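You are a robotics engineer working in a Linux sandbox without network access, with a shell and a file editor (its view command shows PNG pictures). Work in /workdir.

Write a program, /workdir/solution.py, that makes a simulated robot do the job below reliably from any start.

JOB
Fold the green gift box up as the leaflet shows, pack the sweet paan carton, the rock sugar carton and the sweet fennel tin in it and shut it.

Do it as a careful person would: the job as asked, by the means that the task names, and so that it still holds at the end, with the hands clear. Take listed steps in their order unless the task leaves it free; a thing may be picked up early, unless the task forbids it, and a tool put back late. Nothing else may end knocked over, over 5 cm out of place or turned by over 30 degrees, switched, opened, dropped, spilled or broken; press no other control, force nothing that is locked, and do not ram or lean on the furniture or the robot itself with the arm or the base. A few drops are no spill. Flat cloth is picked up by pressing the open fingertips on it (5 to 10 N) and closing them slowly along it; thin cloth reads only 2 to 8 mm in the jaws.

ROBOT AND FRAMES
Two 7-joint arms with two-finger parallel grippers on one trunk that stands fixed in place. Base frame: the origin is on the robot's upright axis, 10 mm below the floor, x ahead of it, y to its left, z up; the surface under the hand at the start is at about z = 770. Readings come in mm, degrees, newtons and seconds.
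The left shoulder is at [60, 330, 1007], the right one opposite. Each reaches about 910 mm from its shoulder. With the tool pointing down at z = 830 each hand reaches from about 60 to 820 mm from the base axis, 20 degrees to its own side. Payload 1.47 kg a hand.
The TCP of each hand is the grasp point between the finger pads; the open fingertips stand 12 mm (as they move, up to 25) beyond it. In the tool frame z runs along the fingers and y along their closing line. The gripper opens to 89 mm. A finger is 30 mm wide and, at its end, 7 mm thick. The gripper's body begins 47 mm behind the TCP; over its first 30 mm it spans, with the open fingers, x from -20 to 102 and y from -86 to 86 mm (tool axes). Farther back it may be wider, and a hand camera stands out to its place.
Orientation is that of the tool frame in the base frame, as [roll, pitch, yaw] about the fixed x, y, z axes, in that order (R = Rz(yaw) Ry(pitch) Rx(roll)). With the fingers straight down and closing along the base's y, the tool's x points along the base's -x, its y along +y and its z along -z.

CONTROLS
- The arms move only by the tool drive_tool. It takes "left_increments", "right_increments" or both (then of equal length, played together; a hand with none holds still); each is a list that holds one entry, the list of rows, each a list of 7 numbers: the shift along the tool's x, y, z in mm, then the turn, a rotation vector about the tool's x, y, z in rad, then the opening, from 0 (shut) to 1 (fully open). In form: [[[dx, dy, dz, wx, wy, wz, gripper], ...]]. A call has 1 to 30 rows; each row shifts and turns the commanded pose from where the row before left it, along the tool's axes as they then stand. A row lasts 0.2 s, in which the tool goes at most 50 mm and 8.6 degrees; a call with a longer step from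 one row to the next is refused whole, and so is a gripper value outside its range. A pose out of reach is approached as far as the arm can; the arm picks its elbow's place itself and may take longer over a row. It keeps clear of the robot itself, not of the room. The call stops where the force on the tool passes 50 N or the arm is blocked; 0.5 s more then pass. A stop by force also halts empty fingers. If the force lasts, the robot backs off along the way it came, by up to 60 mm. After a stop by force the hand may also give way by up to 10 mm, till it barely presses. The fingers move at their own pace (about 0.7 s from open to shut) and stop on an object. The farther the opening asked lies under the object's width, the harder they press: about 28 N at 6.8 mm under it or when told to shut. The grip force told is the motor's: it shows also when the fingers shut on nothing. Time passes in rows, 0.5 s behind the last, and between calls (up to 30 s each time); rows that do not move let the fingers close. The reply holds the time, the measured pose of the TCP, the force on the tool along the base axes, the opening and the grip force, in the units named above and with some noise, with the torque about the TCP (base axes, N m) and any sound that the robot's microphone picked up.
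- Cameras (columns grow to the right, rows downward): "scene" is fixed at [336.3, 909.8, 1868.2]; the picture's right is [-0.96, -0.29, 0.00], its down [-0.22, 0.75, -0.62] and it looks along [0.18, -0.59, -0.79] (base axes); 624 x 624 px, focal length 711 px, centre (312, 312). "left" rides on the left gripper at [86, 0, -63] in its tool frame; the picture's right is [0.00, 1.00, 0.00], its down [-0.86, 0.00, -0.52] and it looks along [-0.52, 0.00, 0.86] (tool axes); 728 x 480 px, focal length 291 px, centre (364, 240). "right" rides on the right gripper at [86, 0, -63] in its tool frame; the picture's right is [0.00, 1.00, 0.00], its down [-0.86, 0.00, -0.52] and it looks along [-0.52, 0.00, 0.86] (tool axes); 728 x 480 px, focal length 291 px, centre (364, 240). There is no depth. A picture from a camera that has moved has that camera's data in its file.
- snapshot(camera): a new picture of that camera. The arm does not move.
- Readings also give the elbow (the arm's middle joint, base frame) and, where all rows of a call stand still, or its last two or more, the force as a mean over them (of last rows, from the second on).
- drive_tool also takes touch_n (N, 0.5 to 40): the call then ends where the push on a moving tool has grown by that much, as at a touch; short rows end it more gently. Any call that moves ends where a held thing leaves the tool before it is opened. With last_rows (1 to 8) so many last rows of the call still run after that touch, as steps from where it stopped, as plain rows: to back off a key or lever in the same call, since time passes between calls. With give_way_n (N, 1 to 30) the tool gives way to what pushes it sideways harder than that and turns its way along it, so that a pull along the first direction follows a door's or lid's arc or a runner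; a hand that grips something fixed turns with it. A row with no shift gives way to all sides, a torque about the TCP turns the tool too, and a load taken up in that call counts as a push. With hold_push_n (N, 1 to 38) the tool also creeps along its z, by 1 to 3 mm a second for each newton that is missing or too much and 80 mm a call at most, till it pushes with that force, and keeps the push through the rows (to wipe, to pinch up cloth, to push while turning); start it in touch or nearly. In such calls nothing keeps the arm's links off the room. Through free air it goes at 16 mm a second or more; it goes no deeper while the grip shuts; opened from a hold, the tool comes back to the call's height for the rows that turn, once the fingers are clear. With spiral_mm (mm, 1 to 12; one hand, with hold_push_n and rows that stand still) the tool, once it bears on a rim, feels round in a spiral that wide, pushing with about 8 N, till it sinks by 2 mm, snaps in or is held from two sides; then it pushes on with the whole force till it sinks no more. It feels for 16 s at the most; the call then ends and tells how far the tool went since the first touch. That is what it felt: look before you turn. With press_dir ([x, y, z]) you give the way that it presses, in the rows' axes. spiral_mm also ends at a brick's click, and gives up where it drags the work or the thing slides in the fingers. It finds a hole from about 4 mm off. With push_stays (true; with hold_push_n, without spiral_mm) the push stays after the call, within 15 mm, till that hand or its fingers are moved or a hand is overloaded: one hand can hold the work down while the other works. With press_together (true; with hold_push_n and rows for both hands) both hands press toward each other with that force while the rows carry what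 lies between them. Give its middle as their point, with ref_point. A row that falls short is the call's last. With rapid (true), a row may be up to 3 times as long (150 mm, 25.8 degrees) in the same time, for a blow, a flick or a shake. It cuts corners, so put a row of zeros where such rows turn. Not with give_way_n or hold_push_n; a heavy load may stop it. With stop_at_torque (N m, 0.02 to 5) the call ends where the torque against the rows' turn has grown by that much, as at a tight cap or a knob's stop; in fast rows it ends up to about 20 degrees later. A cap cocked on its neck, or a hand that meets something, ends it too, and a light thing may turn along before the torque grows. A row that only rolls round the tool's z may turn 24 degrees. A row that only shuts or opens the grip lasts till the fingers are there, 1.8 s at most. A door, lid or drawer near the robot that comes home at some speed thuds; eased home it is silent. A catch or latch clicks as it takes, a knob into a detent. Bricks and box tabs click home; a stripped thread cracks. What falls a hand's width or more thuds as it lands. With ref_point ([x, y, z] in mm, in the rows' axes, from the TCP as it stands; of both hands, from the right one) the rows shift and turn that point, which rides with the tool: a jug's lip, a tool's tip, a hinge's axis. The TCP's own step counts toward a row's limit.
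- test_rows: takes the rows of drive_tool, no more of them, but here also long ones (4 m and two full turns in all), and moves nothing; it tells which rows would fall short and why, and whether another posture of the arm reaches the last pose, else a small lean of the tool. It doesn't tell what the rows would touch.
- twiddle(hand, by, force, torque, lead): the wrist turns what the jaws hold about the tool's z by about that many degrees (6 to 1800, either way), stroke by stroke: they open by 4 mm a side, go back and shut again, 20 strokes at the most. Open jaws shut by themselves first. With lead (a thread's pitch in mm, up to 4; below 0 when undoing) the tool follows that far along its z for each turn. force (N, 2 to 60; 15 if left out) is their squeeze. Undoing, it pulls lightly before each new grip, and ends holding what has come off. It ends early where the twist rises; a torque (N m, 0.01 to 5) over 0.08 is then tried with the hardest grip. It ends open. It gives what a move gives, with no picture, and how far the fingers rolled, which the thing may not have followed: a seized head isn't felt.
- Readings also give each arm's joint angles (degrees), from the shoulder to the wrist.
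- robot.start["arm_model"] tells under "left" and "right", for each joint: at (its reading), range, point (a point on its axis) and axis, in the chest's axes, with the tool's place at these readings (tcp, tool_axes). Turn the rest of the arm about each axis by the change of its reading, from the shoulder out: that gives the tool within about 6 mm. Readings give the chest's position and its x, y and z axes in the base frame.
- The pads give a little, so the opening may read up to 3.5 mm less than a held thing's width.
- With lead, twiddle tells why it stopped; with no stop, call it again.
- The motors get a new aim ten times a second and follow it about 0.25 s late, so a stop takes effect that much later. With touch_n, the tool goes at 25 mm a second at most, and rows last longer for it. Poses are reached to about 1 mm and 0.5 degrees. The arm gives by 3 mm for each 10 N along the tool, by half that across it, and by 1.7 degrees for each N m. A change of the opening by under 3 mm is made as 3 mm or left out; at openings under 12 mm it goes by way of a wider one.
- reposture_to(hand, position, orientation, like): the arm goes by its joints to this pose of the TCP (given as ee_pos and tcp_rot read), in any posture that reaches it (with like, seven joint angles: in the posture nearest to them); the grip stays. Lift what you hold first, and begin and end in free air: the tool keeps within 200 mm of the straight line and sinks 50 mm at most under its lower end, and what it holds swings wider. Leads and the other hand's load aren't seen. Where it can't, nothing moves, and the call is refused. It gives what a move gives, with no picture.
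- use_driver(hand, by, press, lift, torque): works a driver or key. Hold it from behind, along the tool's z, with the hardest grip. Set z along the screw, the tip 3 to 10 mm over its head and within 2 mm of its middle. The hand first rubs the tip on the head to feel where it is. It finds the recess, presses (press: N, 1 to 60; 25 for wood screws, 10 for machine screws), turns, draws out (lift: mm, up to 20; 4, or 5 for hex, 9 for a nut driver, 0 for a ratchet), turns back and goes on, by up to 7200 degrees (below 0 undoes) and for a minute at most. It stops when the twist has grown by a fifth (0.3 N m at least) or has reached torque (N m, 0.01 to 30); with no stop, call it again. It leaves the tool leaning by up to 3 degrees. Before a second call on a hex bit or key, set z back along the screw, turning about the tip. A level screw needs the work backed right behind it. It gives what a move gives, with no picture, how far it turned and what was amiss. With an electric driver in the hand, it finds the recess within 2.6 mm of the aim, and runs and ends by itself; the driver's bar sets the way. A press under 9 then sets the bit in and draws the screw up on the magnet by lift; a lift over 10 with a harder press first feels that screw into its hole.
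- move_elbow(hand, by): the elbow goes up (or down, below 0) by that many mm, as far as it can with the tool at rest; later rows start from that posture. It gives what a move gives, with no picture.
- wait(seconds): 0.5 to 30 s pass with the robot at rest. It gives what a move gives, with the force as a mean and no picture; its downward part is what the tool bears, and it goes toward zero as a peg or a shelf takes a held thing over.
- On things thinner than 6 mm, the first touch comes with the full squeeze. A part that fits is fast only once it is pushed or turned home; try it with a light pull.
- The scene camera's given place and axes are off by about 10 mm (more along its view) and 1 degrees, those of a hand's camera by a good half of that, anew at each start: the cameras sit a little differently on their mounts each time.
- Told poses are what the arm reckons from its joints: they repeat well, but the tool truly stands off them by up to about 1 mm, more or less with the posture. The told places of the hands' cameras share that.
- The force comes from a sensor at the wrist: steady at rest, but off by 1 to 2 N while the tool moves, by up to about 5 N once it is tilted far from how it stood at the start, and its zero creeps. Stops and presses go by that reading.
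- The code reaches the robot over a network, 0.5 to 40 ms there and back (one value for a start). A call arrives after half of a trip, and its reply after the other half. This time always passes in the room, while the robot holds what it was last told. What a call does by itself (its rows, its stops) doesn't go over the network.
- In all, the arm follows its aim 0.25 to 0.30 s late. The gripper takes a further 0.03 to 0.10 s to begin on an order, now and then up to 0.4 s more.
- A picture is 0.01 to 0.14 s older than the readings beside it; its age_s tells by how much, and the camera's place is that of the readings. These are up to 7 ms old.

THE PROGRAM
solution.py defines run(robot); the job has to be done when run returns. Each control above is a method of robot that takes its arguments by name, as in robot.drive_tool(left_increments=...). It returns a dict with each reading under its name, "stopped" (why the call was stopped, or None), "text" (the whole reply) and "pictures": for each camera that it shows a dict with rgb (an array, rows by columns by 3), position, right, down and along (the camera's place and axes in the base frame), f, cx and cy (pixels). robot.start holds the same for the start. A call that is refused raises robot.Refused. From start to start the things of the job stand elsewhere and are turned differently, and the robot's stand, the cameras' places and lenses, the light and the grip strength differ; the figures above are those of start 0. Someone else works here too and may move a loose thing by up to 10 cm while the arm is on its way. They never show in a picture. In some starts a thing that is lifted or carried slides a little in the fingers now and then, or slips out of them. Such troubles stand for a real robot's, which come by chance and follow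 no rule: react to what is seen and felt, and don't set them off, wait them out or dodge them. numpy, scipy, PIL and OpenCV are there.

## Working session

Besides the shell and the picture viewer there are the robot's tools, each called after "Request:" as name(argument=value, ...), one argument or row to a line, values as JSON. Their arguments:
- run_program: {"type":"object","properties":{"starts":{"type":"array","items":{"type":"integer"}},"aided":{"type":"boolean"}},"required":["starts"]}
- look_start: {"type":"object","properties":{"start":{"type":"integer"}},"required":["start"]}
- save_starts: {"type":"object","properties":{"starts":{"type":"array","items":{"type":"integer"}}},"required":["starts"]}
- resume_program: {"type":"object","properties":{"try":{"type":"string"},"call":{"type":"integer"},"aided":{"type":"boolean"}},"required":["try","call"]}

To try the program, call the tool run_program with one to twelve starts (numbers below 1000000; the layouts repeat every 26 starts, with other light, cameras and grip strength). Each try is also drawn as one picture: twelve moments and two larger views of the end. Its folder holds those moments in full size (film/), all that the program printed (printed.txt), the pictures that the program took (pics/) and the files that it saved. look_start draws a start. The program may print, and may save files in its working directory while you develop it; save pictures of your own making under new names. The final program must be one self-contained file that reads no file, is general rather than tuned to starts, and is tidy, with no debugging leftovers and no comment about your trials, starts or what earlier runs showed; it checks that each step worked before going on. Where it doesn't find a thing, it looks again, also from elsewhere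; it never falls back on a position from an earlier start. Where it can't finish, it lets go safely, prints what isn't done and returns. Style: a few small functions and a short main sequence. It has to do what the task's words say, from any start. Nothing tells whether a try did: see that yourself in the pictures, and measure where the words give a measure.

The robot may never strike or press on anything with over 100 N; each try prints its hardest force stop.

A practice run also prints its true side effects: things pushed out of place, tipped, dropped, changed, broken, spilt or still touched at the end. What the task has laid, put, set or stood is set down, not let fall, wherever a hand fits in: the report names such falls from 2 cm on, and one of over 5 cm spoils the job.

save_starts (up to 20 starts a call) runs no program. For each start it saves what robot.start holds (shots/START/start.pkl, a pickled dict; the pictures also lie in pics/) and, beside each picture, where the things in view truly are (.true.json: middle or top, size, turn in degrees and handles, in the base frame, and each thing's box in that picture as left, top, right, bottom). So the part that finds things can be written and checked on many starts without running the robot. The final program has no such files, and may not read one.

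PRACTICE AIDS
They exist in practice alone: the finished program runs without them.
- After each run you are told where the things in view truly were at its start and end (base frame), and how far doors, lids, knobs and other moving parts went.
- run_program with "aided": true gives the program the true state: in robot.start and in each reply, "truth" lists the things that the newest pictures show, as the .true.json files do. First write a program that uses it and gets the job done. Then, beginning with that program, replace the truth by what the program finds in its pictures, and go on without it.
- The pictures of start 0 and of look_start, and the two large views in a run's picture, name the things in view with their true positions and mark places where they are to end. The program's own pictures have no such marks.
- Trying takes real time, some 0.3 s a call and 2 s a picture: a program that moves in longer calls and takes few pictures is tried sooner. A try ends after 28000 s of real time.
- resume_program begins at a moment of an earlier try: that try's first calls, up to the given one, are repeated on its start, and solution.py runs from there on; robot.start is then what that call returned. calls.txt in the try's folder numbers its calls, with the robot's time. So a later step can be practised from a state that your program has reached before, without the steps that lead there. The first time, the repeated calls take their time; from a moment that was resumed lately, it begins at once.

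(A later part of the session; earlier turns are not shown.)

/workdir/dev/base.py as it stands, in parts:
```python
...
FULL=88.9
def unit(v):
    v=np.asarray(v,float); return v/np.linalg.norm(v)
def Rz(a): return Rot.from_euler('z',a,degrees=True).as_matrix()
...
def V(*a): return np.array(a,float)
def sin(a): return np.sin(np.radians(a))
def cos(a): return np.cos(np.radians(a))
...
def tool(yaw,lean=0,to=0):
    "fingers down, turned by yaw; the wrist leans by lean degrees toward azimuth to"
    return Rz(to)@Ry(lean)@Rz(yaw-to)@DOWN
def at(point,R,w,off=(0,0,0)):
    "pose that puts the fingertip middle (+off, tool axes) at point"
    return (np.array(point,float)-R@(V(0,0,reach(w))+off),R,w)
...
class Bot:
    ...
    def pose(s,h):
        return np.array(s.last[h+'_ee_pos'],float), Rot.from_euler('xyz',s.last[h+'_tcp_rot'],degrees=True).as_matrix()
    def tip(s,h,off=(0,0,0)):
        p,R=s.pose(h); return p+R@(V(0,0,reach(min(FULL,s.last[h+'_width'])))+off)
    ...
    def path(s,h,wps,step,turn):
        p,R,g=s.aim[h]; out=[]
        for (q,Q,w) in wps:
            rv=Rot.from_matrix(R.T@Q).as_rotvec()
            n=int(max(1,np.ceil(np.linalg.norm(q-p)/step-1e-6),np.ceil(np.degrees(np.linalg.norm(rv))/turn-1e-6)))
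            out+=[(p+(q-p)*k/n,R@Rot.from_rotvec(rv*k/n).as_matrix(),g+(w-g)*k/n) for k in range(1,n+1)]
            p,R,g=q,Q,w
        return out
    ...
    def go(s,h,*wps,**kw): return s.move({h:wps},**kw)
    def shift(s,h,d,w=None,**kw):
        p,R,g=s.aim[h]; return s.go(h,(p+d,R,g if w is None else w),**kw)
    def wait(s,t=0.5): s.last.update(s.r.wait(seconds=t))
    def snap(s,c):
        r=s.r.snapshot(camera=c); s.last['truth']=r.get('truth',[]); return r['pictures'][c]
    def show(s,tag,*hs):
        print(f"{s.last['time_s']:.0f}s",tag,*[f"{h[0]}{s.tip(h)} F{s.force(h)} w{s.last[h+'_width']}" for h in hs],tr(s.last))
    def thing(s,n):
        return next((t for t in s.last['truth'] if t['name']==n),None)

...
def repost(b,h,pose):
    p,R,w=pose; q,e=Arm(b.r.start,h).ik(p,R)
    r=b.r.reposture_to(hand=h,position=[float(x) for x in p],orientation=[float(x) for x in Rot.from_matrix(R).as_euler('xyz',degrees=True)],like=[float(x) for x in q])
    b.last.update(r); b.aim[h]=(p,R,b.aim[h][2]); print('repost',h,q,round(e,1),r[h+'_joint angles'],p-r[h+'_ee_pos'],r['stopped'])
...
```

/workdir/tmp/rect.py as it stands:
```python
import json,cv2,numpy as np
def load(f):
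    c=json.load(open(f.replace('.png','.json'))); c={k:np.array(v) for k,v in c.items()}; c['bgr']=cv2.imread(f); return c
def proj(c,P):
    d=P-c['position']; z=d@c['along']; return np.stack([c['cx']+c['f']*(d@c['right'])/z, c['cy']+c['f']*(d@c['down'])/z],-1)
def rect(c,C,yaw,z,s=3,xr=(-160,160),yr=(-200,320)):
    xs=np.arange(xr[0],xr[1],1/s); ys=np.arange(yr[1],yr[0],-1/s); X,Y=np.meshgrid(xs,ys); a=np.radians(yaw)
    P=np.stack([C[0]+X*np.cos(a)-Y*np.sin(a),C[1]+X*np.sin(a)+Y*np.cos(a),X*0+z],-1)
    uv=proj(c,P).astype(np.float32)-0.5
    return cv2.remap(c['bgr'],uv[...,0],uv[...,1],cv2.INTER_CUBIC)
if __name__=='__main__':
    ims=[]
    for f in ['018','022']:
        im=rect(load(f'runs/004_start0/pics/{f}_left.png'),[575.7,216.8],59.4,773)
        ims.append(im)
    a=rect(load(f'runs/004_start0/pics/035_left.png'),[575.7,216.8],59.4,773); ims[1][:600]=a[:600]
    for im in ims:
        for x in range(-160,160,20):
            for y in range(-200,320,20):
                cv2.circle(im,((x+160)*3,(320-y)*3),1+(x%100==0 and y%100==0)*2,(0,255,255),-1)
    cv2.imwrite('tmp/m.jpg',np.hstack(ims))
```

Request:
run_program(
  starts=[9],
  aided=true,
)

```text
start 9: the program ran to its end; ended at 45 s after 36 calls; force stops 0; side effects: giftbox is still touched; picture: runs/010_start9/film.png
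truly, at the start (base frame, mm): green gift box middle [563.0, 159.0, 759.0], turned -2.0 degrees; sweet paan carton middle [508.0, -202.0, 776.0], turned 73.0 degrees; green gift box inside top [563.0, 161.0, 761.0], turned -2.0 degrees; rock sugar carton middle [582.0, -240.0, 776.0], turned 73.0 degrees; sweet fennel tin middle [604.0, -134.0, 776.0], turned 73.0 degrees; sweets board middle [556.0, -180.0, 762.0], turned 73.0 degrees; green gift box left side middle [457.0, 163.0, 759.0], turned to -0.0 degrees (shut 90.0, open 0.0); green gift box left back ear middle [461.0, 259.0, 759.0], turned to 0.0 degrees (shut 90.0, open 0.0); green gift box left front ear middle [453.0, 66.0, 759.0], turned to -0.0 degrees (shut 90.0, open 0.0); green gift box back wall middle [567.0, 255.0, 759.0], turned to -0.0 degrees (shut 90.0, open 0.0); green gift box front wall middle [559.0, 63.0, 759.0], turned to -0.0 degrees (shut 90.0, open 0.0); green gift box wall top middle [558.0, 35.0, 759.0], turned to -0.0 degrees (shut 90.0, open 0.0); green gift box inner wall middle [557.0, 7.0, 759.0], turned to 0.0 degrees (shut 90.0, open 0.0); green gift box left lid wing middle [475.0, 353.0, 759.0], turned to 0.0 degrees (shut 90.0, open 0.0); green gift box lid middle [571.0, 346.0, 759.0], turned to 0.0 degrees (shut 90.0, open 0.0); green gift box right side middle [669.0, 155.0, 759.0], turned to -0.0 degrees (shut 90.0, open 0.0)
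truly, at the end (base frame, mm): green gift box middle [571.0, 162.0, 759.0], turned -2.0 degrees; sweet paan carton middle [508.0, -202.0, 776.0], turned 73.0 degrees; green gift box inside top [571.0, 164.0, 761.0], turned -2.0 degrees; green gift box left side middle [466.0, 167.0, 763.0], turned to 8.9 degrees (shut 90.0, open 0.0); green gift box right side middle [677.0, 158.0, 759.0], turned to 0.0 degrees (shut 90.0, open 0.0); green gift box front wall middle [567.0, 66.0, 759.0], turned to 0.0 degrees (shut 90.0, open 0.0); green gift box right front ear middle [673.0, 61.0, 759.0], turned to 0.0 degrees (shut 90.0, open 0.0); green gift box left front ear middle [462.0, 69.0, 763.0], turned to 0.0 degrees (shut 90.0, open 0.0); green gift box left back ear middle [470.0, 262.0, 763.0], turned to 0.0 degrees (shut 90.0, open 0.0); green gift box wall top middle [566.0, 38.0, 759.0], turned to -0.0 degrees (shut 90.0, open 0.0); green gift box back wall middle [575.0, 259.0, 759.0], turned to 0.0 degrees (shut 90.0, open 0.0); green gift box right back ear middle [681.0, 254.0, 759.0], turned to 0.0 degrees (shut 90.0, open 0.0); green gift box inner wall middle [565.0, 11.0, 759.0], turned to -0.0 degrees (shut 90.0, open 0.0); green gift box left lid wing middle [484.0, 356.0, 759.0], turned to 0.0 degrees (shut 90.0, open 0.0); green gift box lid middle [579.0, 350.0, 759.0], turned to -0.0 degrees (shut 90.0, open 0.0); green gift box right lid wing middle [674.0, 349.0, 759.0], turned to 0.0 degrees (shut 90.0, open 0.0)
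truly, parts that move: green gift box left side turns from 90 (shut) to 0 (open) degrees: -0 at the start, -0 to 29.3 on the way, 8.9 at the end; green gift box left back ear turns from 90 (shut) to 0 (open) degrees: 0 at the start, 0 to 0 on the way, 0 at the end; green gift box left front ear turns from 90 (shut) to 0 (open) degrees: -0 at the start, -0 to -0 on the way, 0 at the end; green gift box back wall turns from 90 (shut) to 0 (open) degrees: -0 at the start, -0 to -0 on the way, 0 at the end; green gift box front wall turns from 90 (shut) to 0 (open) degrees: -0 at the start, -0 to -0 on the way, 0 at the end; green gift box wall top turns from 90 (shut) to 0 (open) degrees: -0 at the start, -0 to -0 on the way, -0 at the end; green gift box inner wall turns from 90 (shut) to 0 (open) degrees: 0 at the start, 0 to 0 on the way, -0 at the end; green gift box left lid wing turns from 90 (shut) to 0 (open) degrees: 0 at the start, 0 to 0 on the way, 0 at the end
 -64.8] [-0.   0.3 -0.1] None
repost right [29.  30.3  0.  83.6 16.  62.1 12. ] 0.0 [29.7, 30.2, -0.9, 83.7, 16.7, 62.0, 11.8] [-0.4  0.5  0. ] None
   hold None []
12s hold r[616.1 149.5 760.4] F[-6.8 -6.7 24.1] w0.0 [566, 161, 759] y-2 t0
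15s down l[466.4 163.8 760.6] F[0.2 0.6 0.3] w70.0 [566, 161, 759] y-2 t0
17s edge l[467.7 164.3 760.6] F[-1.1  0.   1.7] w70.4 [566, 161, 759] y-2 t0
18s edge l[469.  164.5 760.2] F[-1.  -0.6  2.4] w70.4 [566, 161, 759] y-2 t0
18s edge l[469.2 164.6 760.2] F[-1.2 -0.4  2.5] w70.4 [566, 161, 759] y-2 t0
19s edge l[470.7 164.2 760.3] F[-0.9  0.6  2.5] w70.4 [566, 161, 759] y-2 t0
20s edge l[471.6 164.1 760.6] F[-2.  -0.1  2.2] w70.4 [566, 161, 759] y-2 t0
20s edge l[471.9 164.2 760.5] F[-3.1 -0.2  3. ] w70.8 [566, 162, 759] y-2 t0
21s edge l[472.  164.2 760.5] F[-3.8  1.5  3.6] w71.3 [566, 162, 759] y-2 t0
22s edge l[472.5 164.2 760.2] F[-5.5  1.6  4.2] w71.5 [566, 162, 759] y-2 t0
23s edge l[472.7 164.4 760.1] F[-6.4  1.1  4.4] w71.5 [567, 162, 759] y-2 t0
24s edge l[473.2 164.5 760.1] F[-7.   1.2  3.3] w71.5 [567, 162, 759] y-2 t0
24s edge l[473.9 164.3 760. ] F[-8.4  1.2  5. ] w71.9 [568, 162, 759] y-2 t0
25s edge l[474.3 164.3 760.1] F[-8.8  2.   4.5] w71.9 [568, 162, 759] y-2 t0
26s edge l[474.6 164.5 760. ] F[-9.2  1.9  4.6] w71.9 [568, 162, 759] y-2 t0
27s edge l[475.  164.5 759.7] F[-10.5   1.4   5.3] w72.4 [569, 162, 759] y-2 t0
[-120.   -0.    0.]
27s a2 l[475.  164.7 760.1] F[-9.5  1.7  3.1] w72.4 [569, 162, 759] y-2 t0
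28s a4 l[476.1 165.  760.9] F[-7.6  1.  -0.2] w71.5 [570, 162, 759] y-2 t0
29s a8 l[476.2 165.1 763.5] F[-7.8  0.5 -0.3] w71.5 [570, 162, 759] y-2 t0 Lside:2
30s a12 l[476.7 165.  767. ] F[-7.7  1.5 -0.6] w71.5 [570, 162, 759] y-2 t0 Lside:5
31s a16 l[476.9 165.2 770.1] F[-7.2  1.4 -1.5] w71.5 [570, 162, 759] y-2 t0 Lside:8
32s a20 l[477.5 164.9 773.2] F[-7.9  1.6 -0.8] w71.5 [570, 162, 759] y-2 t0 Lside:11
33s a25 l[478.2 165.1 776.8] F[-7.9  1.2 -1.9] w71.5 [571, 162, 759] y-2 t0 Lside:14
34s a30 l[479.6 165.  781.1] F[-9.5  1.5 -0.6] w71.9 [571, 162, 759] y-2 t0 Lside:18
35s a35 l[480.5 165.3 784.5] F[-9.8  1.1 -0.4] w71.9 [571, 162, 759] y-2 t0 Lside:21
36s a40 l[482.  165.1 788.7] F[-10.1   1.8   1.1] w71.9 [571, 162, 759] y-2 t0 Lside:25
37s a45 l[483.9 164.9 793.2] F[-10.8   1.5   2.2] w72.4 [571, 162, 759] y-2 t0 Lside:29
39s free l[460.6 164.6 795.4] F[0.2 0.2 0.1] w70.0 [571, 162, 759] y-2 t0 Lside:9
45s free l[460.5 164.5 795.5] F[-0.2  0.1  0.2] w70.0 [571, 162, 759] y-2 t0 Lside:9
```

```bash
cd /workdir; tail -5 runs/010_start9/calls.txt; cat > dev/t7.py <<'E'
def run(robot):
    b=Bot(robot)
    t=b.thing('green gift box'); yaw=t['yaw']; C=V(*t['centre'][:2],757.8); B=Rz(yaw)
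    P=lambda *a: C+B@V(*a)
    w=70; RL=tool(yaw+90,25,yaw+180); sg=np.sign(RL[:,1]@B@V(-1,0,0)); off=V(0,sg*w/2,0)
    b.go(L,at(P(-140,0,25),RL,w,off),at(P(-140,0,10),RL,w,off)); b.go(L,at(P(-136,0,3.5),RL,w,off),step=2); b.show('down',L)
    for x,z in ((-132,3.5),(-128,4),(-125,8),(-121,14),(-115,20),(-110,22),(-105,22)):
        b.go(L,at(P(x,0,z),RL,w,off),step=2); b.show(f'{x},{z}',L)
    b.shift(L,B@V(-30,0,0),step=5); b.show('free',L)
    b.shift(L,B@V(-20,0,40))
    RL=tool(yaw+180,15,yaw+180)
    b.go(L,at(P(-160,0,60),RL,0),at(P(-155,0,12),RL,0))
    b.snap(L);b.snap('scene')
    for x,z in ((-120,16),(-108,20),(-96,22),(-88,22),(-80,22),(-72,22),(-62,20)):
        b.go(L,at(P(x,0,z),RL,0),step=4); b.show(f'{x},{z}',L)
        b.shift(L,B@V(-35,0,-4),step=8); b.show('   free',L)
    b.wait(20); b.show('   free',L)
    b.snap(L); b.snap('scene')
E
cat dev/base.py dev/t7.py > solution.py
```

```text
32 36.7 s drive_tool
33 39.2 s drive_tool
34 44.8 s wait
35 44.8 s snapshot
36 44.8 s snapshot
```

Request:
resume_program(
  try="010_start9",
  call=34,
  aided=true,
)

```text
start 9: the program ran to its end; ended at 114 s after 31 calls; force stops 0; side effects: giftbox is still touched; giftbox left side is still touched; picture: runs/011_start9/film.png
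truly, at the start (base frame, mm): green gift box middle [563.0, 159.0, 759.0], turned -2.0 degrees; sweet paan carton middle [508.0, -202.0, 776.0], turned 73.0 degrees; green gift box inside top [563.0, 161.0, 761.0], turned -2.0 degrees; rock sugar carton middle [582.0, -240.0, 776.0], turned 73.0 degrees; sweet fennel tin middle [604.0, -134.0, 776.0], turned 73.0 degrees; sweets board middle [556.0, -180.0, 762.0], turned 73.0 degrees; green gift box left side middle [457.0, 163.0, 759.0], turned to -0.0 degrees (shut 90.0, open 0.0); green gift box left back ear middle [461.0, 259.0, 759.0], turned to 0.0 degrees (shut 90.0, open 0.0); green gift box left front ear middle [453.0, 66.0, 759.0], turned to -0.0 degrees (shut 90.0, open 0.0); green gift box back wall middle [567.0, 255.0, 759.0], turned to -0.0 degrees (shut 90.0, open 0.0); green gift box front wall middle [559.0, 63.0, 759.0], turned to -0.0 degrees (shut 90.0, open 0.0); green gift box wall top middle [558.0, 35.0, 759.0], turned to -0.0 degrees (shut 90.0, open 0.0); green gift box inner wall middle [557.0, 7.0, 759.0], turned to 0.0 degrees (shut 90.0, open 0.0); green gift box left lid wing middle [475.0, 353.0, 759.0], turned to 0.0 degrees (shut 90.0, open 0.0); green gift box lid middle [571.0, 346.0, 759.0], turned to 0.0 degrees (shut 90.0, open 0.0); green gift box right side middle [669.0, 155.0, 759.0], turned to -0.0 degrees (shut 90.0, open 0.0)
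truly, at the end (base frame, mm): green gift box middle [577.0, 162.0, 759.0], turned -3.0 degrees; sweet paan carton middle [508.0, -202.0, 776.0], turned 73.0 degrees; green gift box inside top [578.0, 163.0, 761.0], turned -3.0 degrees; green gift box left side middle [472.0, 167.0, 764.0], turned to 11.0 degrees (shut 90.0, open 0.0); green gift box right side middle [684.0, 157.0, 759.0], turned to 0.0 degrees (shut 90.0, open 0.0); green gift box front wall middle [573.0, 65.0, 759.0], turned to 0.0 degrees (shut 90.0, open 0.0); green gift box left front ear middle [467.0, 69.0, 764.0], turned to 0.0 degrees (shut 90.0, open 0.0); green gift box left back ear middle [477.0, 262.0, 764.0], turned to 0.0 degrees (shut 90.0, open 0.0); green gift box right front ear middle [679.0, 59.0, 759.0], turned to 0.1 degrees (shut 90.0, open 0.0); green gift box wall top middle [572.0, 38.0, 759.0], turned to -0.0 degrees (shut 90.0, open 0.0); green gift box back wall middle [582.0, 258.0, 759.0], turned to 0.0 degrees (shut 90.0, open 0.0); green gift box right back ear middle [688.0, 252.0, 759.0], turned to 0.0 degrees (shut 90.0, open 0.0); green gift box inner wall middle [570.0, 10.0, 759.0], turned to -0.0 degrees (shut 90.0, open 0.0); green gift box left lid wing middle [491.0, 356.0, 759.0], turned to 0.0 degrees (shut 90.0, open 0.0); green gift box lid middle [586.0, 349.0, 759.0], turned to -0.0 degrees (shut 90.0, open 0.0); green gift box right lid wing middle [682.0, 347.0, 759.0], turned to 0.0 degrees (shut 90.0, open 0.0)
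truly, parts that move: green gift box left side turns from 90 (shut) to 0 (open) degrees: -0 at the start, -0 to 43.8 on the way, 11 at the end; green gift box left back ear turns from 90 (shut) to 0 (open) degrees: 0 at the start, 0 to 0 on the way, 0 at the end; green gift box left front ear turns from 90 (shut) to 0 (open) degrees: -0 at the start, -0 to -0 on the way, 0 at the end; green gift box back wall turns from 90 (shut) to 0 (open) degrees: -0 at the start, -0 to -0 on the way, 0 at the end; green gift box front wall turns from 90 (shut) to 0 (open) degrees: -0 at the start, -0 to 0.1 on the way, 0 at the end; green gift box wall top turns from 90 (shut) to 0 (open) degrees: -0 at the start, -0 to -0 on the way, -0 at the end; green gift box inner wall turns from 90 (shut) to 0 (open) degrees: 0 at the start, 0 to 0 on the way, -0 at the end; green gift box left lid wing turns from 90 (shut) to 0 (open) degrees: 0 at the start, 0 to 0 on the way, 0 at the end
47s down l[466.3 166.  775.8] F[-0.1  0.3  0.1] w70.0 [571, 162, 759] y-2 t0 Lside:9
48s -132,3.5 l[470.5 165.7 775.8] F[-0.3  0.1  0.1] w70.0 [571, 162, 759] y-2 t0 Lside:9
49s -128,4 l[474.5 165.3 776.3] F[ 0.1 -0.2  0.1] w70.0 [571, 162, 759] y-2 t0 Lside:9
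50s -125,8 l[475.7 165.4 779.7] F[-2.7  0.6 -0.6] w70.4 [571, 162, 759] y-2 t0 Lside:12
52s -121,14 l[477.4 165.3 784.9] F[-6.   0.  -0.3] w71.3 [571, 162, 759] y-2 t0 Lside:18
53s -115,20 l[480.4 165.1 790. ] F[-10.4   0.7   1.2] w72.4 [571, 162, 759] y-2 t0 Lside:25
54s -110,22 l[486.8 164.5 792.7] F[-8.4  0.5  1.3] w71.9 [571, 162, 759] y-2 t0 Lside:36
56s -105,22 l[493.2 164.  793.2] F[-6.1  0.5  0.7] w71.3 [571, 162, 759] y-2 t0 Lside:44
57s free l[467.7 165.5 794.9] F[0.2 0.4 0.2] w70.0 [571, 162, 759] y-2 t0 Lside:19
64s -120,16 l[452.3 165.8 774.2] F[0.2 0.2 0.1] w0.0 [579, 161, 759] y-3 t0 Lside:14
66s    free l[416.  167.2 769.8] F[0.  0.5 0.1] w0.0 [579, 161, 759] y-3 t0 Lside:14
69s -108,20 l[463.3 165.1 777.6] F[0.1 0.  0.1] w0.0 [579, 161, 759] y-3 t0 Lside:14
70s    free l[428.8 167.1 772.7] F[0.  0.3 0. ] w0.0 [579, 161, 759] y-3 t0 Lside:14
73s -96,22 l[475.5 165.2 779.1] F[0.  0.2 0.1] w0.0 [579, 161, 759] y-3 t0 Lside:14
75s    free l[440.5 166.7 775.1] F[0.3 0.2 0.3] w0.0 [578, 161, 759] y-3 t0 Lside:14
78s -88,22 l[484.  164.8 779. ] F[-0.4  0.3  0.1] w0.0 [578, 161, 759] y-3 t0 Lside:14
79s    free l[448.5 166.2 775.1] F[-0.2  0.2  0.2] w0.0 [578, 161, 759] y-3 t0 Lside:14
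82s -80,22 l[492.5 164.9 778.4] F[0.1 0.  0.3] w0.0 [578, 161, 759] y-3 t0 Lside:14
83s    free l[457.1 166.1 774.5] F[-0.1  0.   0. ] w0.0 [578, 161, 759] y-3 t0 Lside:13
86s -72,22 l[500.4 164.8 778.1] F[-0.3 -0.3  0.3] w0.0 [578, 161, 759] y-3 t0 Lside:14
88s    free l[465.5 165.4 774.1] F[0.5 0.  0.4] w0.0 [578, 161, 759] y-3 t0 Lside:12
91s -62,20 l[510.4 163.6 776. ] F[-0.2 -0.2  0.2] w0.0 [578, 161, 759] y-3 t0 Lside:14
93s    free l[475.6 166.1 771.5] F[ 0.4 -0.6  0.9] w0.0 [578, 162, 759] y-3 t0 Lside:11
114s    free l[475.4 166.2 771.4] F[-0.4 -0.2  0.9] w0.0 [577, 162, 759] y-3 t0 Lside:11
```

```bash
cd /workdir; cat > dev/t7.py <<'E'
def run(robot):
    b=Bot(robot)
    t=b.thing('green gift box'); yaw=t['yaw']; C=V(*t['centre'][:2],757.8); B=Rz(yaw)
    P=lambda *a: C+B@V(*a)
    w=70; RL=tool(yaw+90,35,yaw+180); sg=np.sign(RL[:,1]@B@V(-1,0,0)); off=V(0,sg*w/2,0)
    b.go(L,at(P(-140,0,25),RL,w,off),at(P(-140,0,10),RL,w,off)); b.go(L,at(P(-136,0,4.3),RL,w,off),step=2); b.show('down',L)
    def on(a,r): return P(-81.5-r*cos(a)-1.5*sin(a),0,1.5+r*sin(a)-1.5*cos(a))
    b.go(L,*[at(on(a,42),RL,w,off) for a in range(7,46,3)],step=2); b.show(f'45',L)
    b.go(L,*[at(on(a,42),RL,w,off) for a in range(46,66,3)],step=2); b.show(f'65',L)
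    b.shift(L,B@V(-20,0,0),step=5); b.show('free',L)
    b.shift(L,B@V(-20,0,40)); b.show('free',L)
    RL=tool(yaw+180,15,yaw+180); off=V(-15*np.sign(RL[:,0]@B@V(-1,0,0)),0,0); print(off)
    b.go(L,at(P(-160,0,60),RL,0),at(P(-140,0,12),RL,0,off))
    b.snap(L);b.snap('scene')
    for A in (80,95,110,125,140,155,170):
        C[:2]=b.thing('green gift box')['centre'][:2]
        b.go(L,*[at(on(a,38),RL,0,off) for a in range(A-55,A+1,5)],step=4); b.show(f'{A}',L)
        b.go(L,*[at(on(a,38),RL,0,off) for a in range(A,A-70,-5)],step=4); b.show(f'   free',L)
    b.wait(20); b.show('   free',L)
    b.snap(L); b.snap('scene')
E
cat dev/base.py dev/t7.py > solution.py
```

```text
(no output)
```

Request:
resume_program(
  try="010_start9",
  call=34,
  aided=true,
)

```text
start 9: the program ran to its end; ended at 136 s after 27 calls; force stops 0; side effects: giftbox is still touched; giftbox left side is still touched; picture: runs/012_start9/film.png
truly, at the start (base frame, mm): green gift box middle [563.0, 159.0, 759.0], turned -2.0 degrees; sweet paan carton middle [508.0, -202.0, 776.0], turned 73.0 degrees; green gift box inside top [563.0, 161.0, 761.0], turned -2.0 degrees; rock sugar carton middle [582.0, -240.0, 776.0], turned 73.0 degrees; sweet fennel tin middle [604.0, -134.0, 776.0], turned 73.0 degrees; sweets board middle [556.0, -180.0, 762.0], turned 73.0 degrees; green gift box left side middle [457.0, 163.0, 759.0], turned to -0.0 degrees (shut 90.0, open 0.0); green gift box left back ear middle [461.0, 259.0, 759.0], turned to 0.0 degrees (shut 90.0, open 0.0); green gift box left front ear middle [453.0, 66.0, 759.0], turned to -0.0 degrees (shut 90.0, open 0.0); green gift box back wall middle [567.0, 255.0, 759.0], turned to -0.0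 degrees (shut 90.0, open 0.0); green gift box front wall middle [559.0, 63.0, 759.0], turned to -0.0 degrees (shut 90.0, open 0.0); green gift box wall top middle [558.0, 35.0, 759.0], turned to -0.0 degrees (shut 90.0, open 0.0); green gift box inner wall middle [557.0, 7.0, 759.0], turned to 0.0 degrees (shut 90.0, open 0.0); green gift box left lid wing middle [475.0, 353.0, 759.0], turned to 0.0 degrees (shut 90.0, open 0.0); green gift box lid middle [571.0, 346.0, 759.0], turned to 0.0 degrees (shut 90.0, open 0.0); green gift box right side middle [669.0, 155.0, 759.0], turned to -0.0 degrees (shut 90.0, open 0.0)
truly, at the end (base frame, mm): green gift box middle [571.0, 163.0, 759.0], turned -2.0 degrees; sweet paan carton middle [508.0, -202.0, 776.0], turned 73.0 degrees; green gift box inside top [571.0, 165.0, 761.0], turned -2.0 degrees; green gift box left side middle [495.0, 166.0, 783.0], turned to 101.5 degrees (shut 90.0, open 0.0); green gift box right side middle [677.0, 159.0, 759.0], turned to 0.0 degrees (shut 90.0, open 0.0); green gift box left front ear middle [475.0, 74.0, 786.0], turned to -33.5 degrees (shut 90.0, open 0.0); green gift box left back ear middle [483.0, 258.0, 786.0], turned to -33.5 degrees (shut 90.0, open 0.0); green gift box front wall middle [567.0, 67.0, 759.0], turned to 0.0 degrees (shut 90.0, open 0.0); green gift box right front ear middle [673.0, 61.0, 759.0], turned to 0.0 degrees (shut 90.0, open 0.0); green gift box wall top middle [566.0, 39.0, 759.0], turned to -0.0 degrees (shut 90.0, open 0.0); green gift box back wall middle [575.0, 259.0, 759.0], turned to 0.0 degrees (shut 90.0, open 0.0); green gift box right back ear middle [681.0, 254.0, 759.0], turned to 0.0 degrees (shut 90.0, open 0.0); green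 gift box inner wall middle [565.0, 11.0, 759.0], turned to -0.0 degrees (shut 90.0, open 0.0); green gift box left lid wing middle [483.0, 357.0, 759.0], turned to 0.0 degrees (shut 90.0, open 0.0); green gift box lid middle [579.0, 350.0, 759.0], turned to -0.0 degrees (shut 90.0, open 0.0); green gift box right lid wing middle [674.0, 349.0, 759.0], turned to 0.0 degrees (shut 90.0, open 0.0)
truly, parts that move: green gift box left side turns from 90 (shut) to 0 (open) degrees: -0 at the start, -0 to 154.4 on the way, 101.5 at the end; green gift box left back ear turns from 90 (shut) to 0 (open) degrees: 0 at the start, -52.1 to 0 on the way, -33.5 at the end; green gift box left front ear turns from 90 (shut) to 0 (open) degrees: -0 at the start, -52.1 to -0 on the way, -33.5 at the end; green gift box back wall turns from 90 (shut) to 0 (open) degrees: -0 at the start, -0 to -0 on the way, 0 at the end; green gift box front wall turns from 90 (shut) to 0 (open) degrees: -0 at the start, -0 to -0 on the way, 0 at the end; green gift box wall top turns from 90 (shut) to 0 (open) degrees: -0 at the start, -0 to -0 on the way, -0 at the end; green gift box inner wall turns from 90 (shut) to 0 (open) degrees: 0 at the start, 0 to 0 on the way, -0 at the end; green gift box left lid wing turns from 90 (shut) to 0 (open) degrees: 0 at the start, 0 to 0 on the way, 0 at the end
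48s down l[463.8 165.1 782.2] F[0.  0.  0.4] w70.0 [571, 162, 759] y-2 t0 Lside:9
55s 45 l[484.4 164.6 806. ] F[-2.  -0.7 -2.9] w70.4 [571, 163, 759] y-2 t0 Lside:41
58s 65 l[496.5 164.1 816.1] F[-4.8  0.4  0.1] w70.8 [571, 163, 759] y-2 t0 Lside:60
60s free l[477.4 164.8 816.8] F[ 0.   0.  -0.2] w70.0 [571, 163, 759] y-2 t0 Lside:27
61s free l[457.  165.4 856.8] F[0.1 0.1 0. ] w70.0 [571, 163, 759] y-2 t0 Lside:27
[15.  0.  0.]
68s 80 l[465.  166.7 792.2] F[-3.9  0.6  0. ] w0.0 [571, 163, 759] y-2 t0 Lside:76
72s    free l[436.2 168.  763.6] F[-0.1  0.   0.4] w0.0 [571, 163, 759] y-2 t0 Lside:36
75s 95 l[475.  165.9 794.2] F[-3.6  0.   2.2] w0.0 [571, 163, 759] y-2 t0 Lside:91
79s    free l[439.8 167.5 773.2] F[0.1 0.  0.5] w0.0 [571, 163, 759] y-2 t0 Lside:44
82s 110 l[484.6 165.5 792.9] F[-3.4  0.   1.6] w0.0 [571, 163, 759] y-2 t0 Lside:105
86s    free l[445.7 167.1 781.5] F[0.2 0.  0.2] w0.0 [571, 163, 759] y-2 t0 Lside:52
90s 125 l[494.2 165.3 788.7] F[-2.4  0.7  2.9] w0.0 [571, 163, 759] y-2 t0 Lside:121
93s    free l[452.4 167.1 787.2] F[-0.3  0.3 -0.2] w0.0 [571, 163, 759] y-2 t0 Lside:61
97s 140 l[501.3 165.4 783.1] F[-2.5 -0.3  4.6] w0.0 [571, 163, 759] y-2 t0 Lside:135 LFear:-1 LBear:-1
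100s    free l[462.  166.5 791.7] F[-0.1  0.  -0.2] w0.0 [571, 163, 759] y-2 t0 Lside:72 LFear:-1 LBear:-1
104s 155 l[505.6 165.  778. ] F[-9.9  2.9 13.2] w0.0 [571, 163, 759] y-2 t0 Lside:144 LFear:-19 LBear:-19
107s    free l[471.6 166.7 793.6] F[-0.7  0.2  0.6] w0.0 [571, 163, 759] y-2 t0 Lside:86 LBear:-8 LFear:-8
111s 170 l[508.9 164.8 771.9] F[-12.6   3.8  19.4] w0.0 [571, 163, 759] y-2 t0 Lside:154 LFear:-52 LBear:-52
115s    free l[481.6 166.1 792. ] F[-1.4  0.   0.4] w0.0 [571, 163, 759] y-2 t0 Lside:101 LFear:-34 LBear:-34
136s    free l[481.7 166.2 792. ] F[-1.4  0.3  0.3] w0.0 [571, 163, 759] y-2 t0 Lside:102 LFear:-34 LBear:-34
```

```bash
cd /workdir
cat > tmp/top.py <<'E'
import sys; sys.path.insert(0,'tmp')
from rect import *
ims=[]
for s in range(26):
    T={t['name']:t for t in json.load(open(f'shots/{s}/pics/000_scene.true.json'))['things']}
    z=T['green gift box']['centre'][2]
    o=None
    for cam in ('scene','left'):
        im=rect(load(f'shots/{s}/pics/000_{cam}.png'),[0,0],-90,z,s=0.3,xr=(-850,450),yr=(200,1000))
        o=im if o is None else np.where(o.sum(2,keepdims=True)>0,o,im)
    for x in range(200,1000,100):
        for y in range(-400,850,100):
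            cv2.circle(o,(int((850-y)*.3),int((1000-x)*.3)),3 if (x,y)==(500,0) else 1,(0,255,255),-1)
    cv2.putText(o,str(s),(4,20),0,0.7,(0,255,255),2); ims.append(o)
ims+=[ims[0]*0]*4
cv2.imwrite('tmp/m.jpg',np.vstack([np.hstack(ims[i:i+5]) for i in range(0,30,5)]))
E
python3 tmp/top.py
```

```text
(no output)
```

View /workdir/tmp/m.jpg

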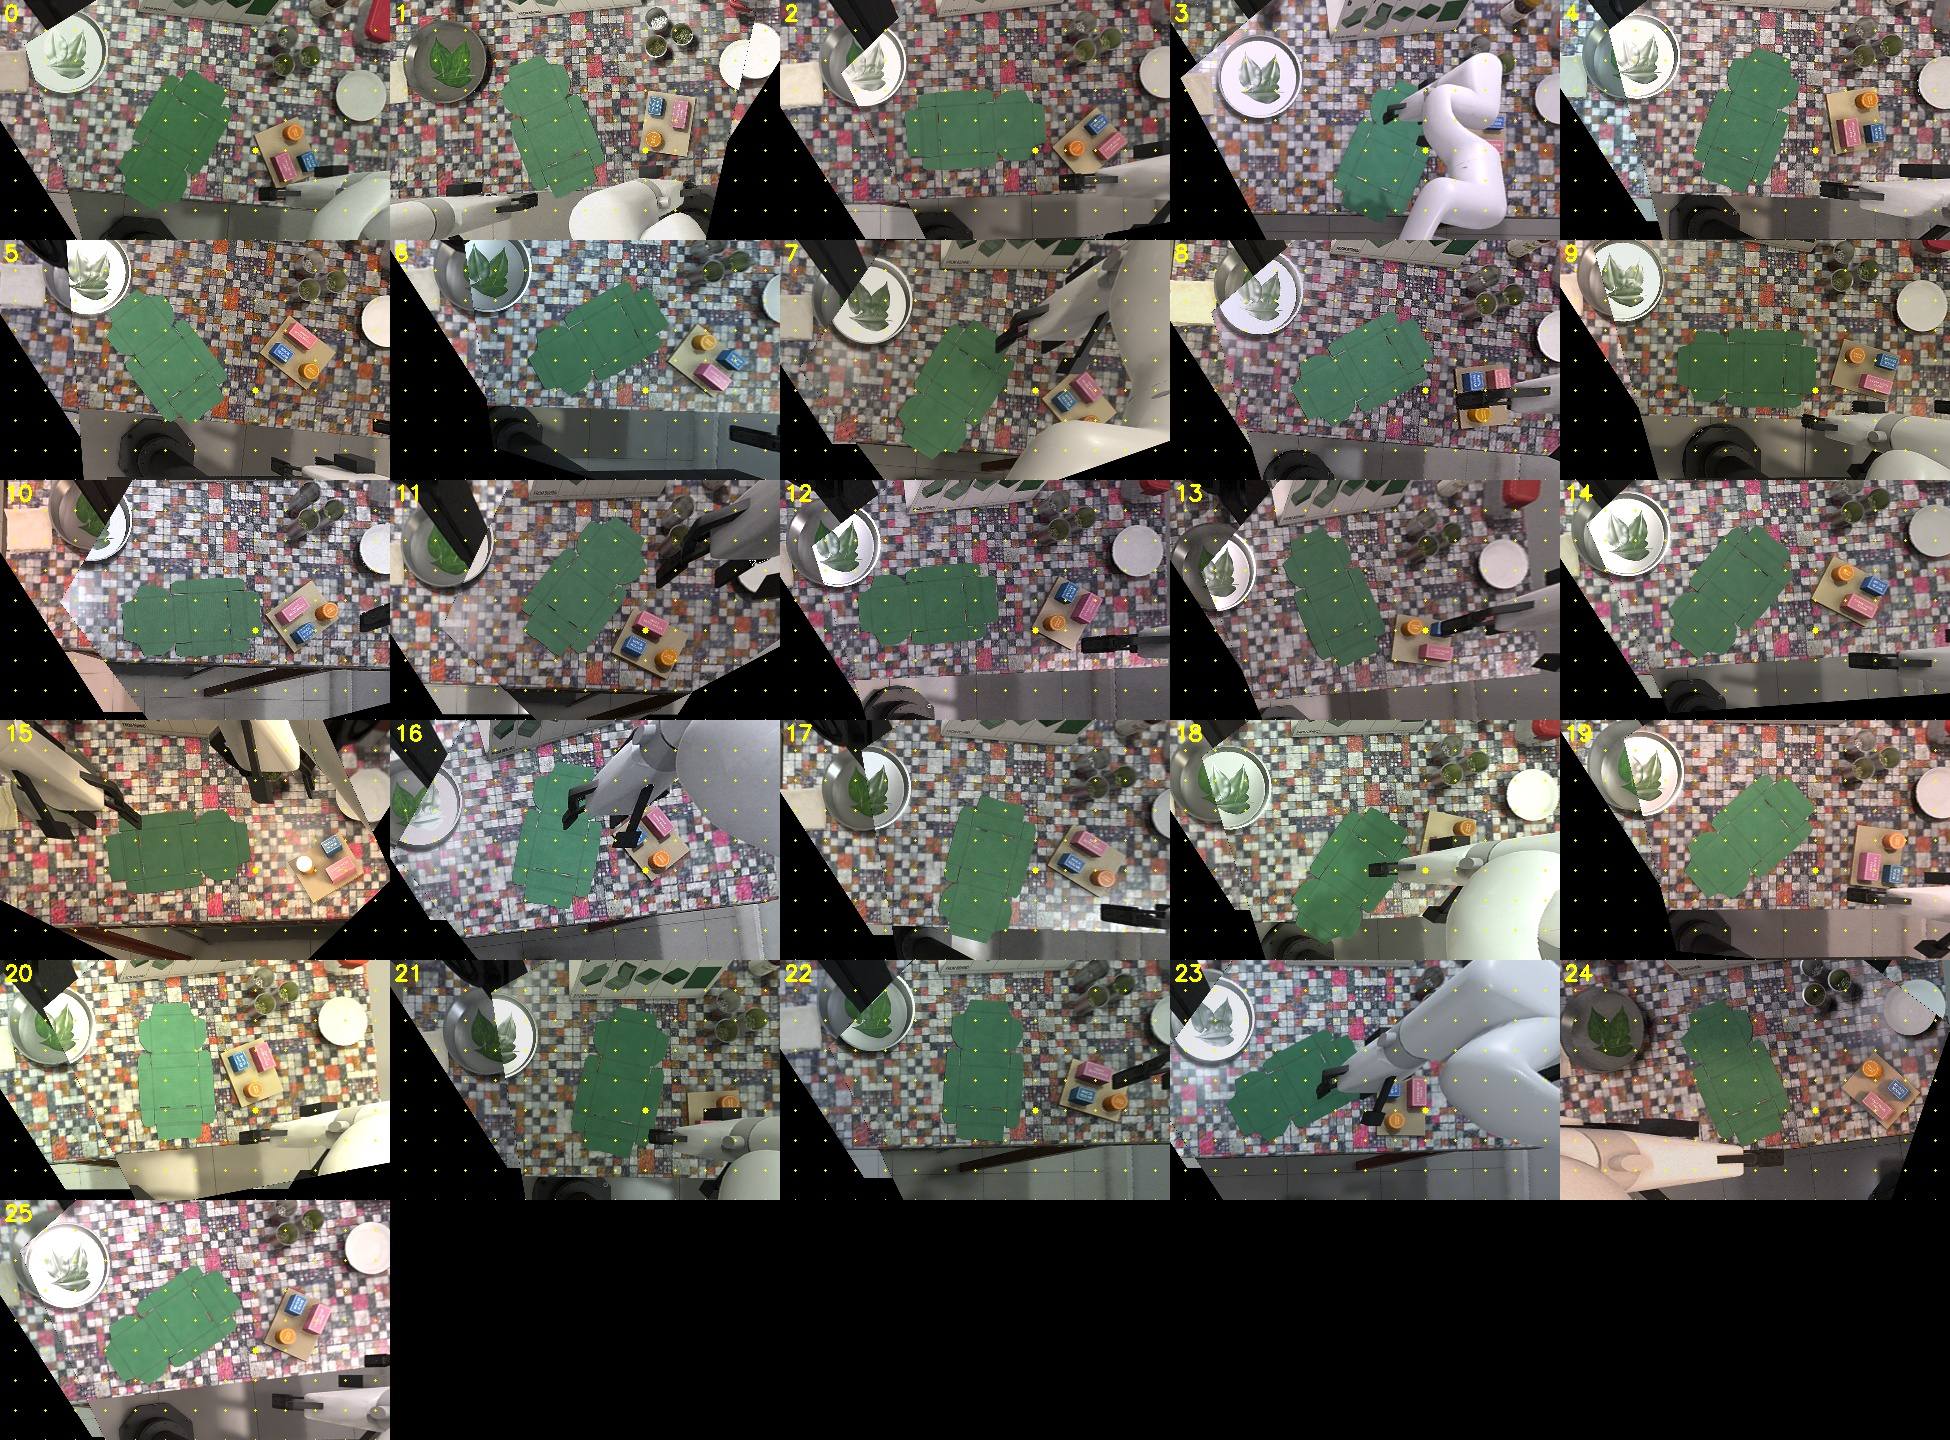

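```bash
cd /workdir; cat >> dev/base.py <<'E'
TH=5.7
def pinch_pose(H,az,flip,a,Bn,Bz,press):
    "H hinge point on table, az outward azimuth; A's outer corner at (-a-TH,3), B's inner corner at (Bn,Bz)"
    n=V(cos(az),sin(az),0); dn,dz=Bn+a+TH,Bz-3
    lam=np.degrees(np.arctan2(dz,dn)); w=min(FULL,np.hypot(dn,dz)-TH)
    R=tool(az+90*flip,lam,az+180); e=n*cos(lam)+V(0,0,sin(lam))
    return at(H-(a+TH)*n+V(0,0,3)+e*(TH+w/2)+press,R,w)
E
cat > dev/t8.py <<'E'
def run(robot):
    b=Bot(robot)
    first=True
    for side in (180,0):
        t=b.thing('green gift box'); yaw=t['yaw']; C=V(*t['centre'][:2],757.8)
        az=yaw+side; n=V(cos(az),sin(az),0); H=C+81.5*n; flip=1 if side==0 else -1; a=30
        rad=unit(V(H[0]-60,H[1]-330,0)); pr=-(V(0,0,8)+2.5*rad)
        pp=lambda Bn,Bz,press=pr: pinch_pose(H,az,flip,a,Bn,Bz,press)
        def sh(tag):
            b.show(tag,L); print('      aim-pos',b.aim[L][0]-b.pose(L)[0],'w',round(b.aim[L][2],1),'gf',b.last['left_grip_force'])
        if first: repost(b,L,pp(55,0,V(0,0,100))); first=False
        b.go(L,pp(55,0,V(0,0,100)),pp(55,0,V(0,0,10)))
        b.go(L,pp(55,0,V(0,0,0)),pp(55,-0.5),step=2); sh('down')
        arc=lambda th,r: pp(r*cos(th)+1.5*sin(th),1.5+r*sin(th)-1.5*cos(th))
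        b.go(L,pp(45,-0.5),pp(45,-0.5)); sh('close')
        for T in (10,20,35,55):
            b.go(L,*[arc(th,45) for th in np.linspace(T-10,T,3)],step=2); sh(f'{T}')
        b.go(L,pp(40,36),pp(52,22),pp(55,6),step=4); sh('rest')
        def held(th,h,d=4):
            dn,dz=49*cos(th)+a+TH,49*sin(th)-1.5; c=np.hypot(dn,dz); lam=np.arctan2(dz,dn)-np.arcsin(h/c); s=np.sqrt(c*c-h*h)-d
            return pp(s*np.cos(lam)-a-TH,3+s*np.sin(lam))
        for T in (25,45,65,85):
            b.go(L,*[held(max(25,th),17) for th in np.linspace(T-15,T,4)],step=2); sh(f'{T}')
        b.go(L,arc(100,26),step=2); sh('100')
        b.go(L,arc(115,24),arc(130,22),step=2); sh('130')
        if side==0: b.wait(20)
        b.snap(L); b.snap('scene')
        b.go(L,arc(100,26),arc(55,45),step=3); sh('open')
        p,R,w=b.aim[L]; b.go(L,(p-pr,R,w),(p-pr-R[:,2]*60+V(0,0,30),R,w),step=10); sh('out')
E
cat dev/base.py dev/t8.py > solution.py
```

```text
(no output)
```

Request:
run_program(
  starts=[9],
  aided=true,
)

```text
start 9: the program ran to its end; ended at 91 s after 38 calls; force stops 0; side effects: none; picture: runs/013_start9/film.png
truly, at the start (base frame, mm): green gift box middle [563.0, 159.0, 759.0], turned -2.0 degrees; sweet paan carton middle [508.0, -202.0, 776.0], turned 73.0 degrees; green gift box inside top [563.0, 161.0, 761.0], turned -2.0 degrees; rock sugar carton middle [582.0, -240.0, 776.0], turned 73.0 degrees; sweet fennel tin middle [604.0, -134.0, 776.0], turned 73.0 degrees; sweets board middle [556.0, -180.0, 762.0], turned 73.0 degrees; green gift box left side middle [457.0, 163.0, 759.0], turned to -0.0 degrees (shut 90.0, open 0.0); green gift box left back ear middle [461.0, 259.0, 759.0], turned to 0.0 degrees (shut 90.0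, open 0.0); green gift box left front ear middle [453.0, 66.0, 759.0], turned to -0.0 degrees (shut 90.0, open 0.0); green gift box back wall middle [567.0, 255.0, 759.0], turned to -0.0 degrees (shut 90.0, open 0.0); green gift box front wall middle [559.0, 63.0, 759.0], turned to -0.0 degrees (shut 90.0, open 0.0); green gift box wall top middle [558.0, 35.0, 759.0], turned to -0.0 degrees (shut 90.0, open 0.0); green gift box inner wall middle [557.0, 7.0, 759.0], turned to 0.0 degrees (shut 90.0, open 0.0); green gift box left lid wing middle [475.0, 353.0, 759.0], turned to 0.0 degrees (shut 90.0, open 0.0); green gift box lid middle [571.0, 346.0, 759.0], turned to 0.0 degrees (shut 90.0, open 0.0); green gift box right side middle [669.0, 155.0, 759.0], turned to -0.0 degrees (shut 90.0, open 0.0)
truly, at the end (base frame, mm): green gift box middle [563.0, 160.0, 759.0], turned -3.0 degrees; sweet paan carton middle [508.0, -202.0, 776.0], turned 73.0 degrees; green gift box inside top [563.0, 162.0, 761.0], turned -3.0 degrees; rock sugar carton middle [582.0, -240.0, 776.0], turned 73.0 degrees; sweet fennel tin middle [604.0, -134.0, 776.0], turned 73.0 degrees; green gift box right side middle [669.0, 155.0, 759.0], turned to 0.0 degrees (shut 90.0, open 0.0); green gift box front wall middle [558.0, 64.0, 759.0], turned to 0.0 degrees (shut 90.0, open 0.0); green gift box back wall middle [568.0, 257.0, 759.0], turned to -0.0 degrees (shut 90.0, open 0.0); green gift box right back ear middle [674.0, 250.0, 759.0], turned to 0.0 degrees (shut 90.0, open 0.0); green gift box right front ear middle [664.0, 58.0, 759.0], turned to 0.0 degrees (shut 90.0, open 0.0); green gift box wall top middle [557.0, 36.0, 759.0], turned to 0.0 degrees (shut 90.0, open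 0.0); green gift box left side middle [457.0, 166.0, 759.0], turned to 0.0 degrees (shut 90.0, open 0.0); green gift box inner wall middle [555.0, 9.0, 759.0], turned to 0.0 degrees (shut 90.0, open 0.0); green gift box left back ear middle [463.0, 262.0, 759.0], turned to 0.1 degrees (shut 90.0, open 0.0); green gift box left front ear middle [452.0, 69.0, 759.0], turned to 0.0 degrees (shut 90.0, open 0.0); green gift box lid middle [573.0, 347.0, 759.0], turned to -0.0 degrees (shut 90.0, open 0.0)
truly, parts that move: green gift box left side turns from 90 (shut) to 0 (open) degrees: -0 at the start, -0 to 5.8 on the way, 0 at the end; green gift box left back ear turns from 90 (shut) to 0 (open) degrees: 0 at the start, 0 to 0.1 on the way, 0.1 at the end; green gift box left front ear turns from 90 (shut) to 0 (open) degrees: -0 at the start, -0 to 0.1 on the way, 0 at the end; green gift box back wall turns from 90 (shut) to 0 (open) degrees: -0 at the start, -0 to -0 on the way, -0 at the end; green gift box front wall turns from 90 (shut) to 0 (open) degrees: -0 at the start, -0 to -0 on the way, 0 at the end; green gift box wall top turns from 90 (shut) to 0 (open) degrees: -0 at the start, -0 to -0 on the way, 0 at the end; green gift box inner wall turns from 90 (shut) to 0 (open) degrees: 0 at the start, 0 to 0 on the way, 0 at the end; green gift box left lid wing turns from 90 (shut) to 0 (open) degrees: 0 at the start, 0 to 0 on the way, 0 at the end
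2.5 770.2] F[-0.3 -0.3  3.1] w49.5 [559, 160, 759] y-3 t0
      aim-pos [-0.7  0.1 -0.3] w 49.9 gf 0.0
31s 100 l[496.1 161.9 767.5] F[-0.3  0.3  3.2] w35.6 [559, 159, 759] y-3 t0
      aim-pos [ 0.1  0.4 -0.7] w 35.0 gf 0.1
32s 130 l[501.3 161.9 762.5] F[-0.7 -0.2  3.4] w23.1 [559, 159, 759] y-3 t0
      aim-pos [-0.1  0.1  0.3] w 22.3 gf 0.1
34s open l[481.5 162.9 771.8] F[1.3 0.6 2.3] w66.4 [560, 160, 759] y-2 t0
      aim-pos [-0.4 -0.1 -0.3] w 65.9 gf 0.8
37s out l[512.6 160.7 861.8] F[ 0.  -0.4  0.1] w65.6 [560, 160, 759] y-2 t0
      aim-pos [-0.4  0.   0.2] w 65.9 gf 0.1
42s down l[654.9 156.  759.1] F[-0.3  0.  11. ] w87.6 [560, 160, 759] y-2 t0
      aim-pos [-3.2  1.4 -7.2] w 85.1 gf 4.8
43s close l[651.6 156.4 759.2] F[ 1.7  0.7 11.7] w76.3 [559, 160, 759] y-2 t0
      aim-pos [-4.8  1.2 -7.9] w 75.1 gf 9.1
44s 10 l[649.9 156.5 762.1] F[ 2.4 -0.8  9. ] w77.2 [558, 160, 759] y-2 t0 Rside:7
      aim-pos [-3.7  1.1 -5.9] w 74.7 gf 7.5
46s 20 l[645.4 156.6 764.1] F[-2.9  0.1  6. ] w74.8 [558, 160, 759] y-2 t0
      aim-pos [-0.2  1.  -4.3] w 73.8 gf 4.1
48s 35 l[642.8 157.1 765.1] F[-0.1  0.3  2.2] w72.4 [563, 160, 759] y-2 t0
      aim-pos [-0.2  0.6  0.4] w 71.3 gf 0.4
50s 55 l[637.2 157.5 771.3] F[1.3 0.  2.4] w67.5 [561, 160, 759] y-3 t0
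      aim-pos [-0.2  0.4  0.4] w 65.9 gf 0.1
52s rest l[653.4 156.6 758.6] F[-0.4 -0.2  8.1] w84.7 [567, 160, 759] y-2 t0
      aim-pos [-1.8  0.8 -4.3] w 85.0 gf 3.5
   !! ['stopped in row 7 (left hand): the held thing left the tool; the commanded pose is now the measured one']
54s 25 l[649.2 156.7 760.2] F[ 0.7 -0.2  1.9] w70.0 [565, 160, 759] y-2 t0
      aim-pos [0. 0. 0.] w 70.9 gf 0.4
58s 45 l[641.1 157.5 761.2] F[0.7 0.3 2.8] w66.4 [565, 160, 759] y-2 t0
      aim-pos [0.  0.2 0.1] w 66.2 gf 0.0
60s 65 l[635.  157.7 766.8] F[-0.5  0.   2.5] w58.7 [563, 160, 759] y-3 t0
      aim-pos [ 0.6  0.3 -0.1] w 59.1 gf 0.3
63s 85 l[628.5 158.1 770.9] F[-1.   0.8  3.9] w49.3 [562, 161, 759] y-3 t0
      aim-pos [ 0.3  0.1 -1.1] w 49.9 gf 0.0
65s 100 l[622.2 158.6 768.1] F[-0.4  0.9  3.9] w35.2 [563, 161, 759] y-3 t0
      aim-pos [-0.2 -0.2 -1.4] w 35.0 gf 0.0
66s 130 l[617.4 158.8 763.3] F[0.8 0.7 3.3] w22.4 [564, 161, 759] y-3 t0
      aim-pos [-0.3 -0.3 -0.6] w 22.3 gf 0.1
89s open l[636.4 158.4 771.8] F[-0.3  1.1  2.5] w66.4 [563, 161, 759] y-3 t0
      aim-pos [ 0.8 -0.4 -0.3] w 65.9 gf 0.2
91s out l[609.8 158.5 861.1] F[-0.2 -0.1  0.3] w65.6 [563, 160, 759] y-3 t0
      aim-pos [ 1.  -0.2  0.9] w 65.9 gf 0.1
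```

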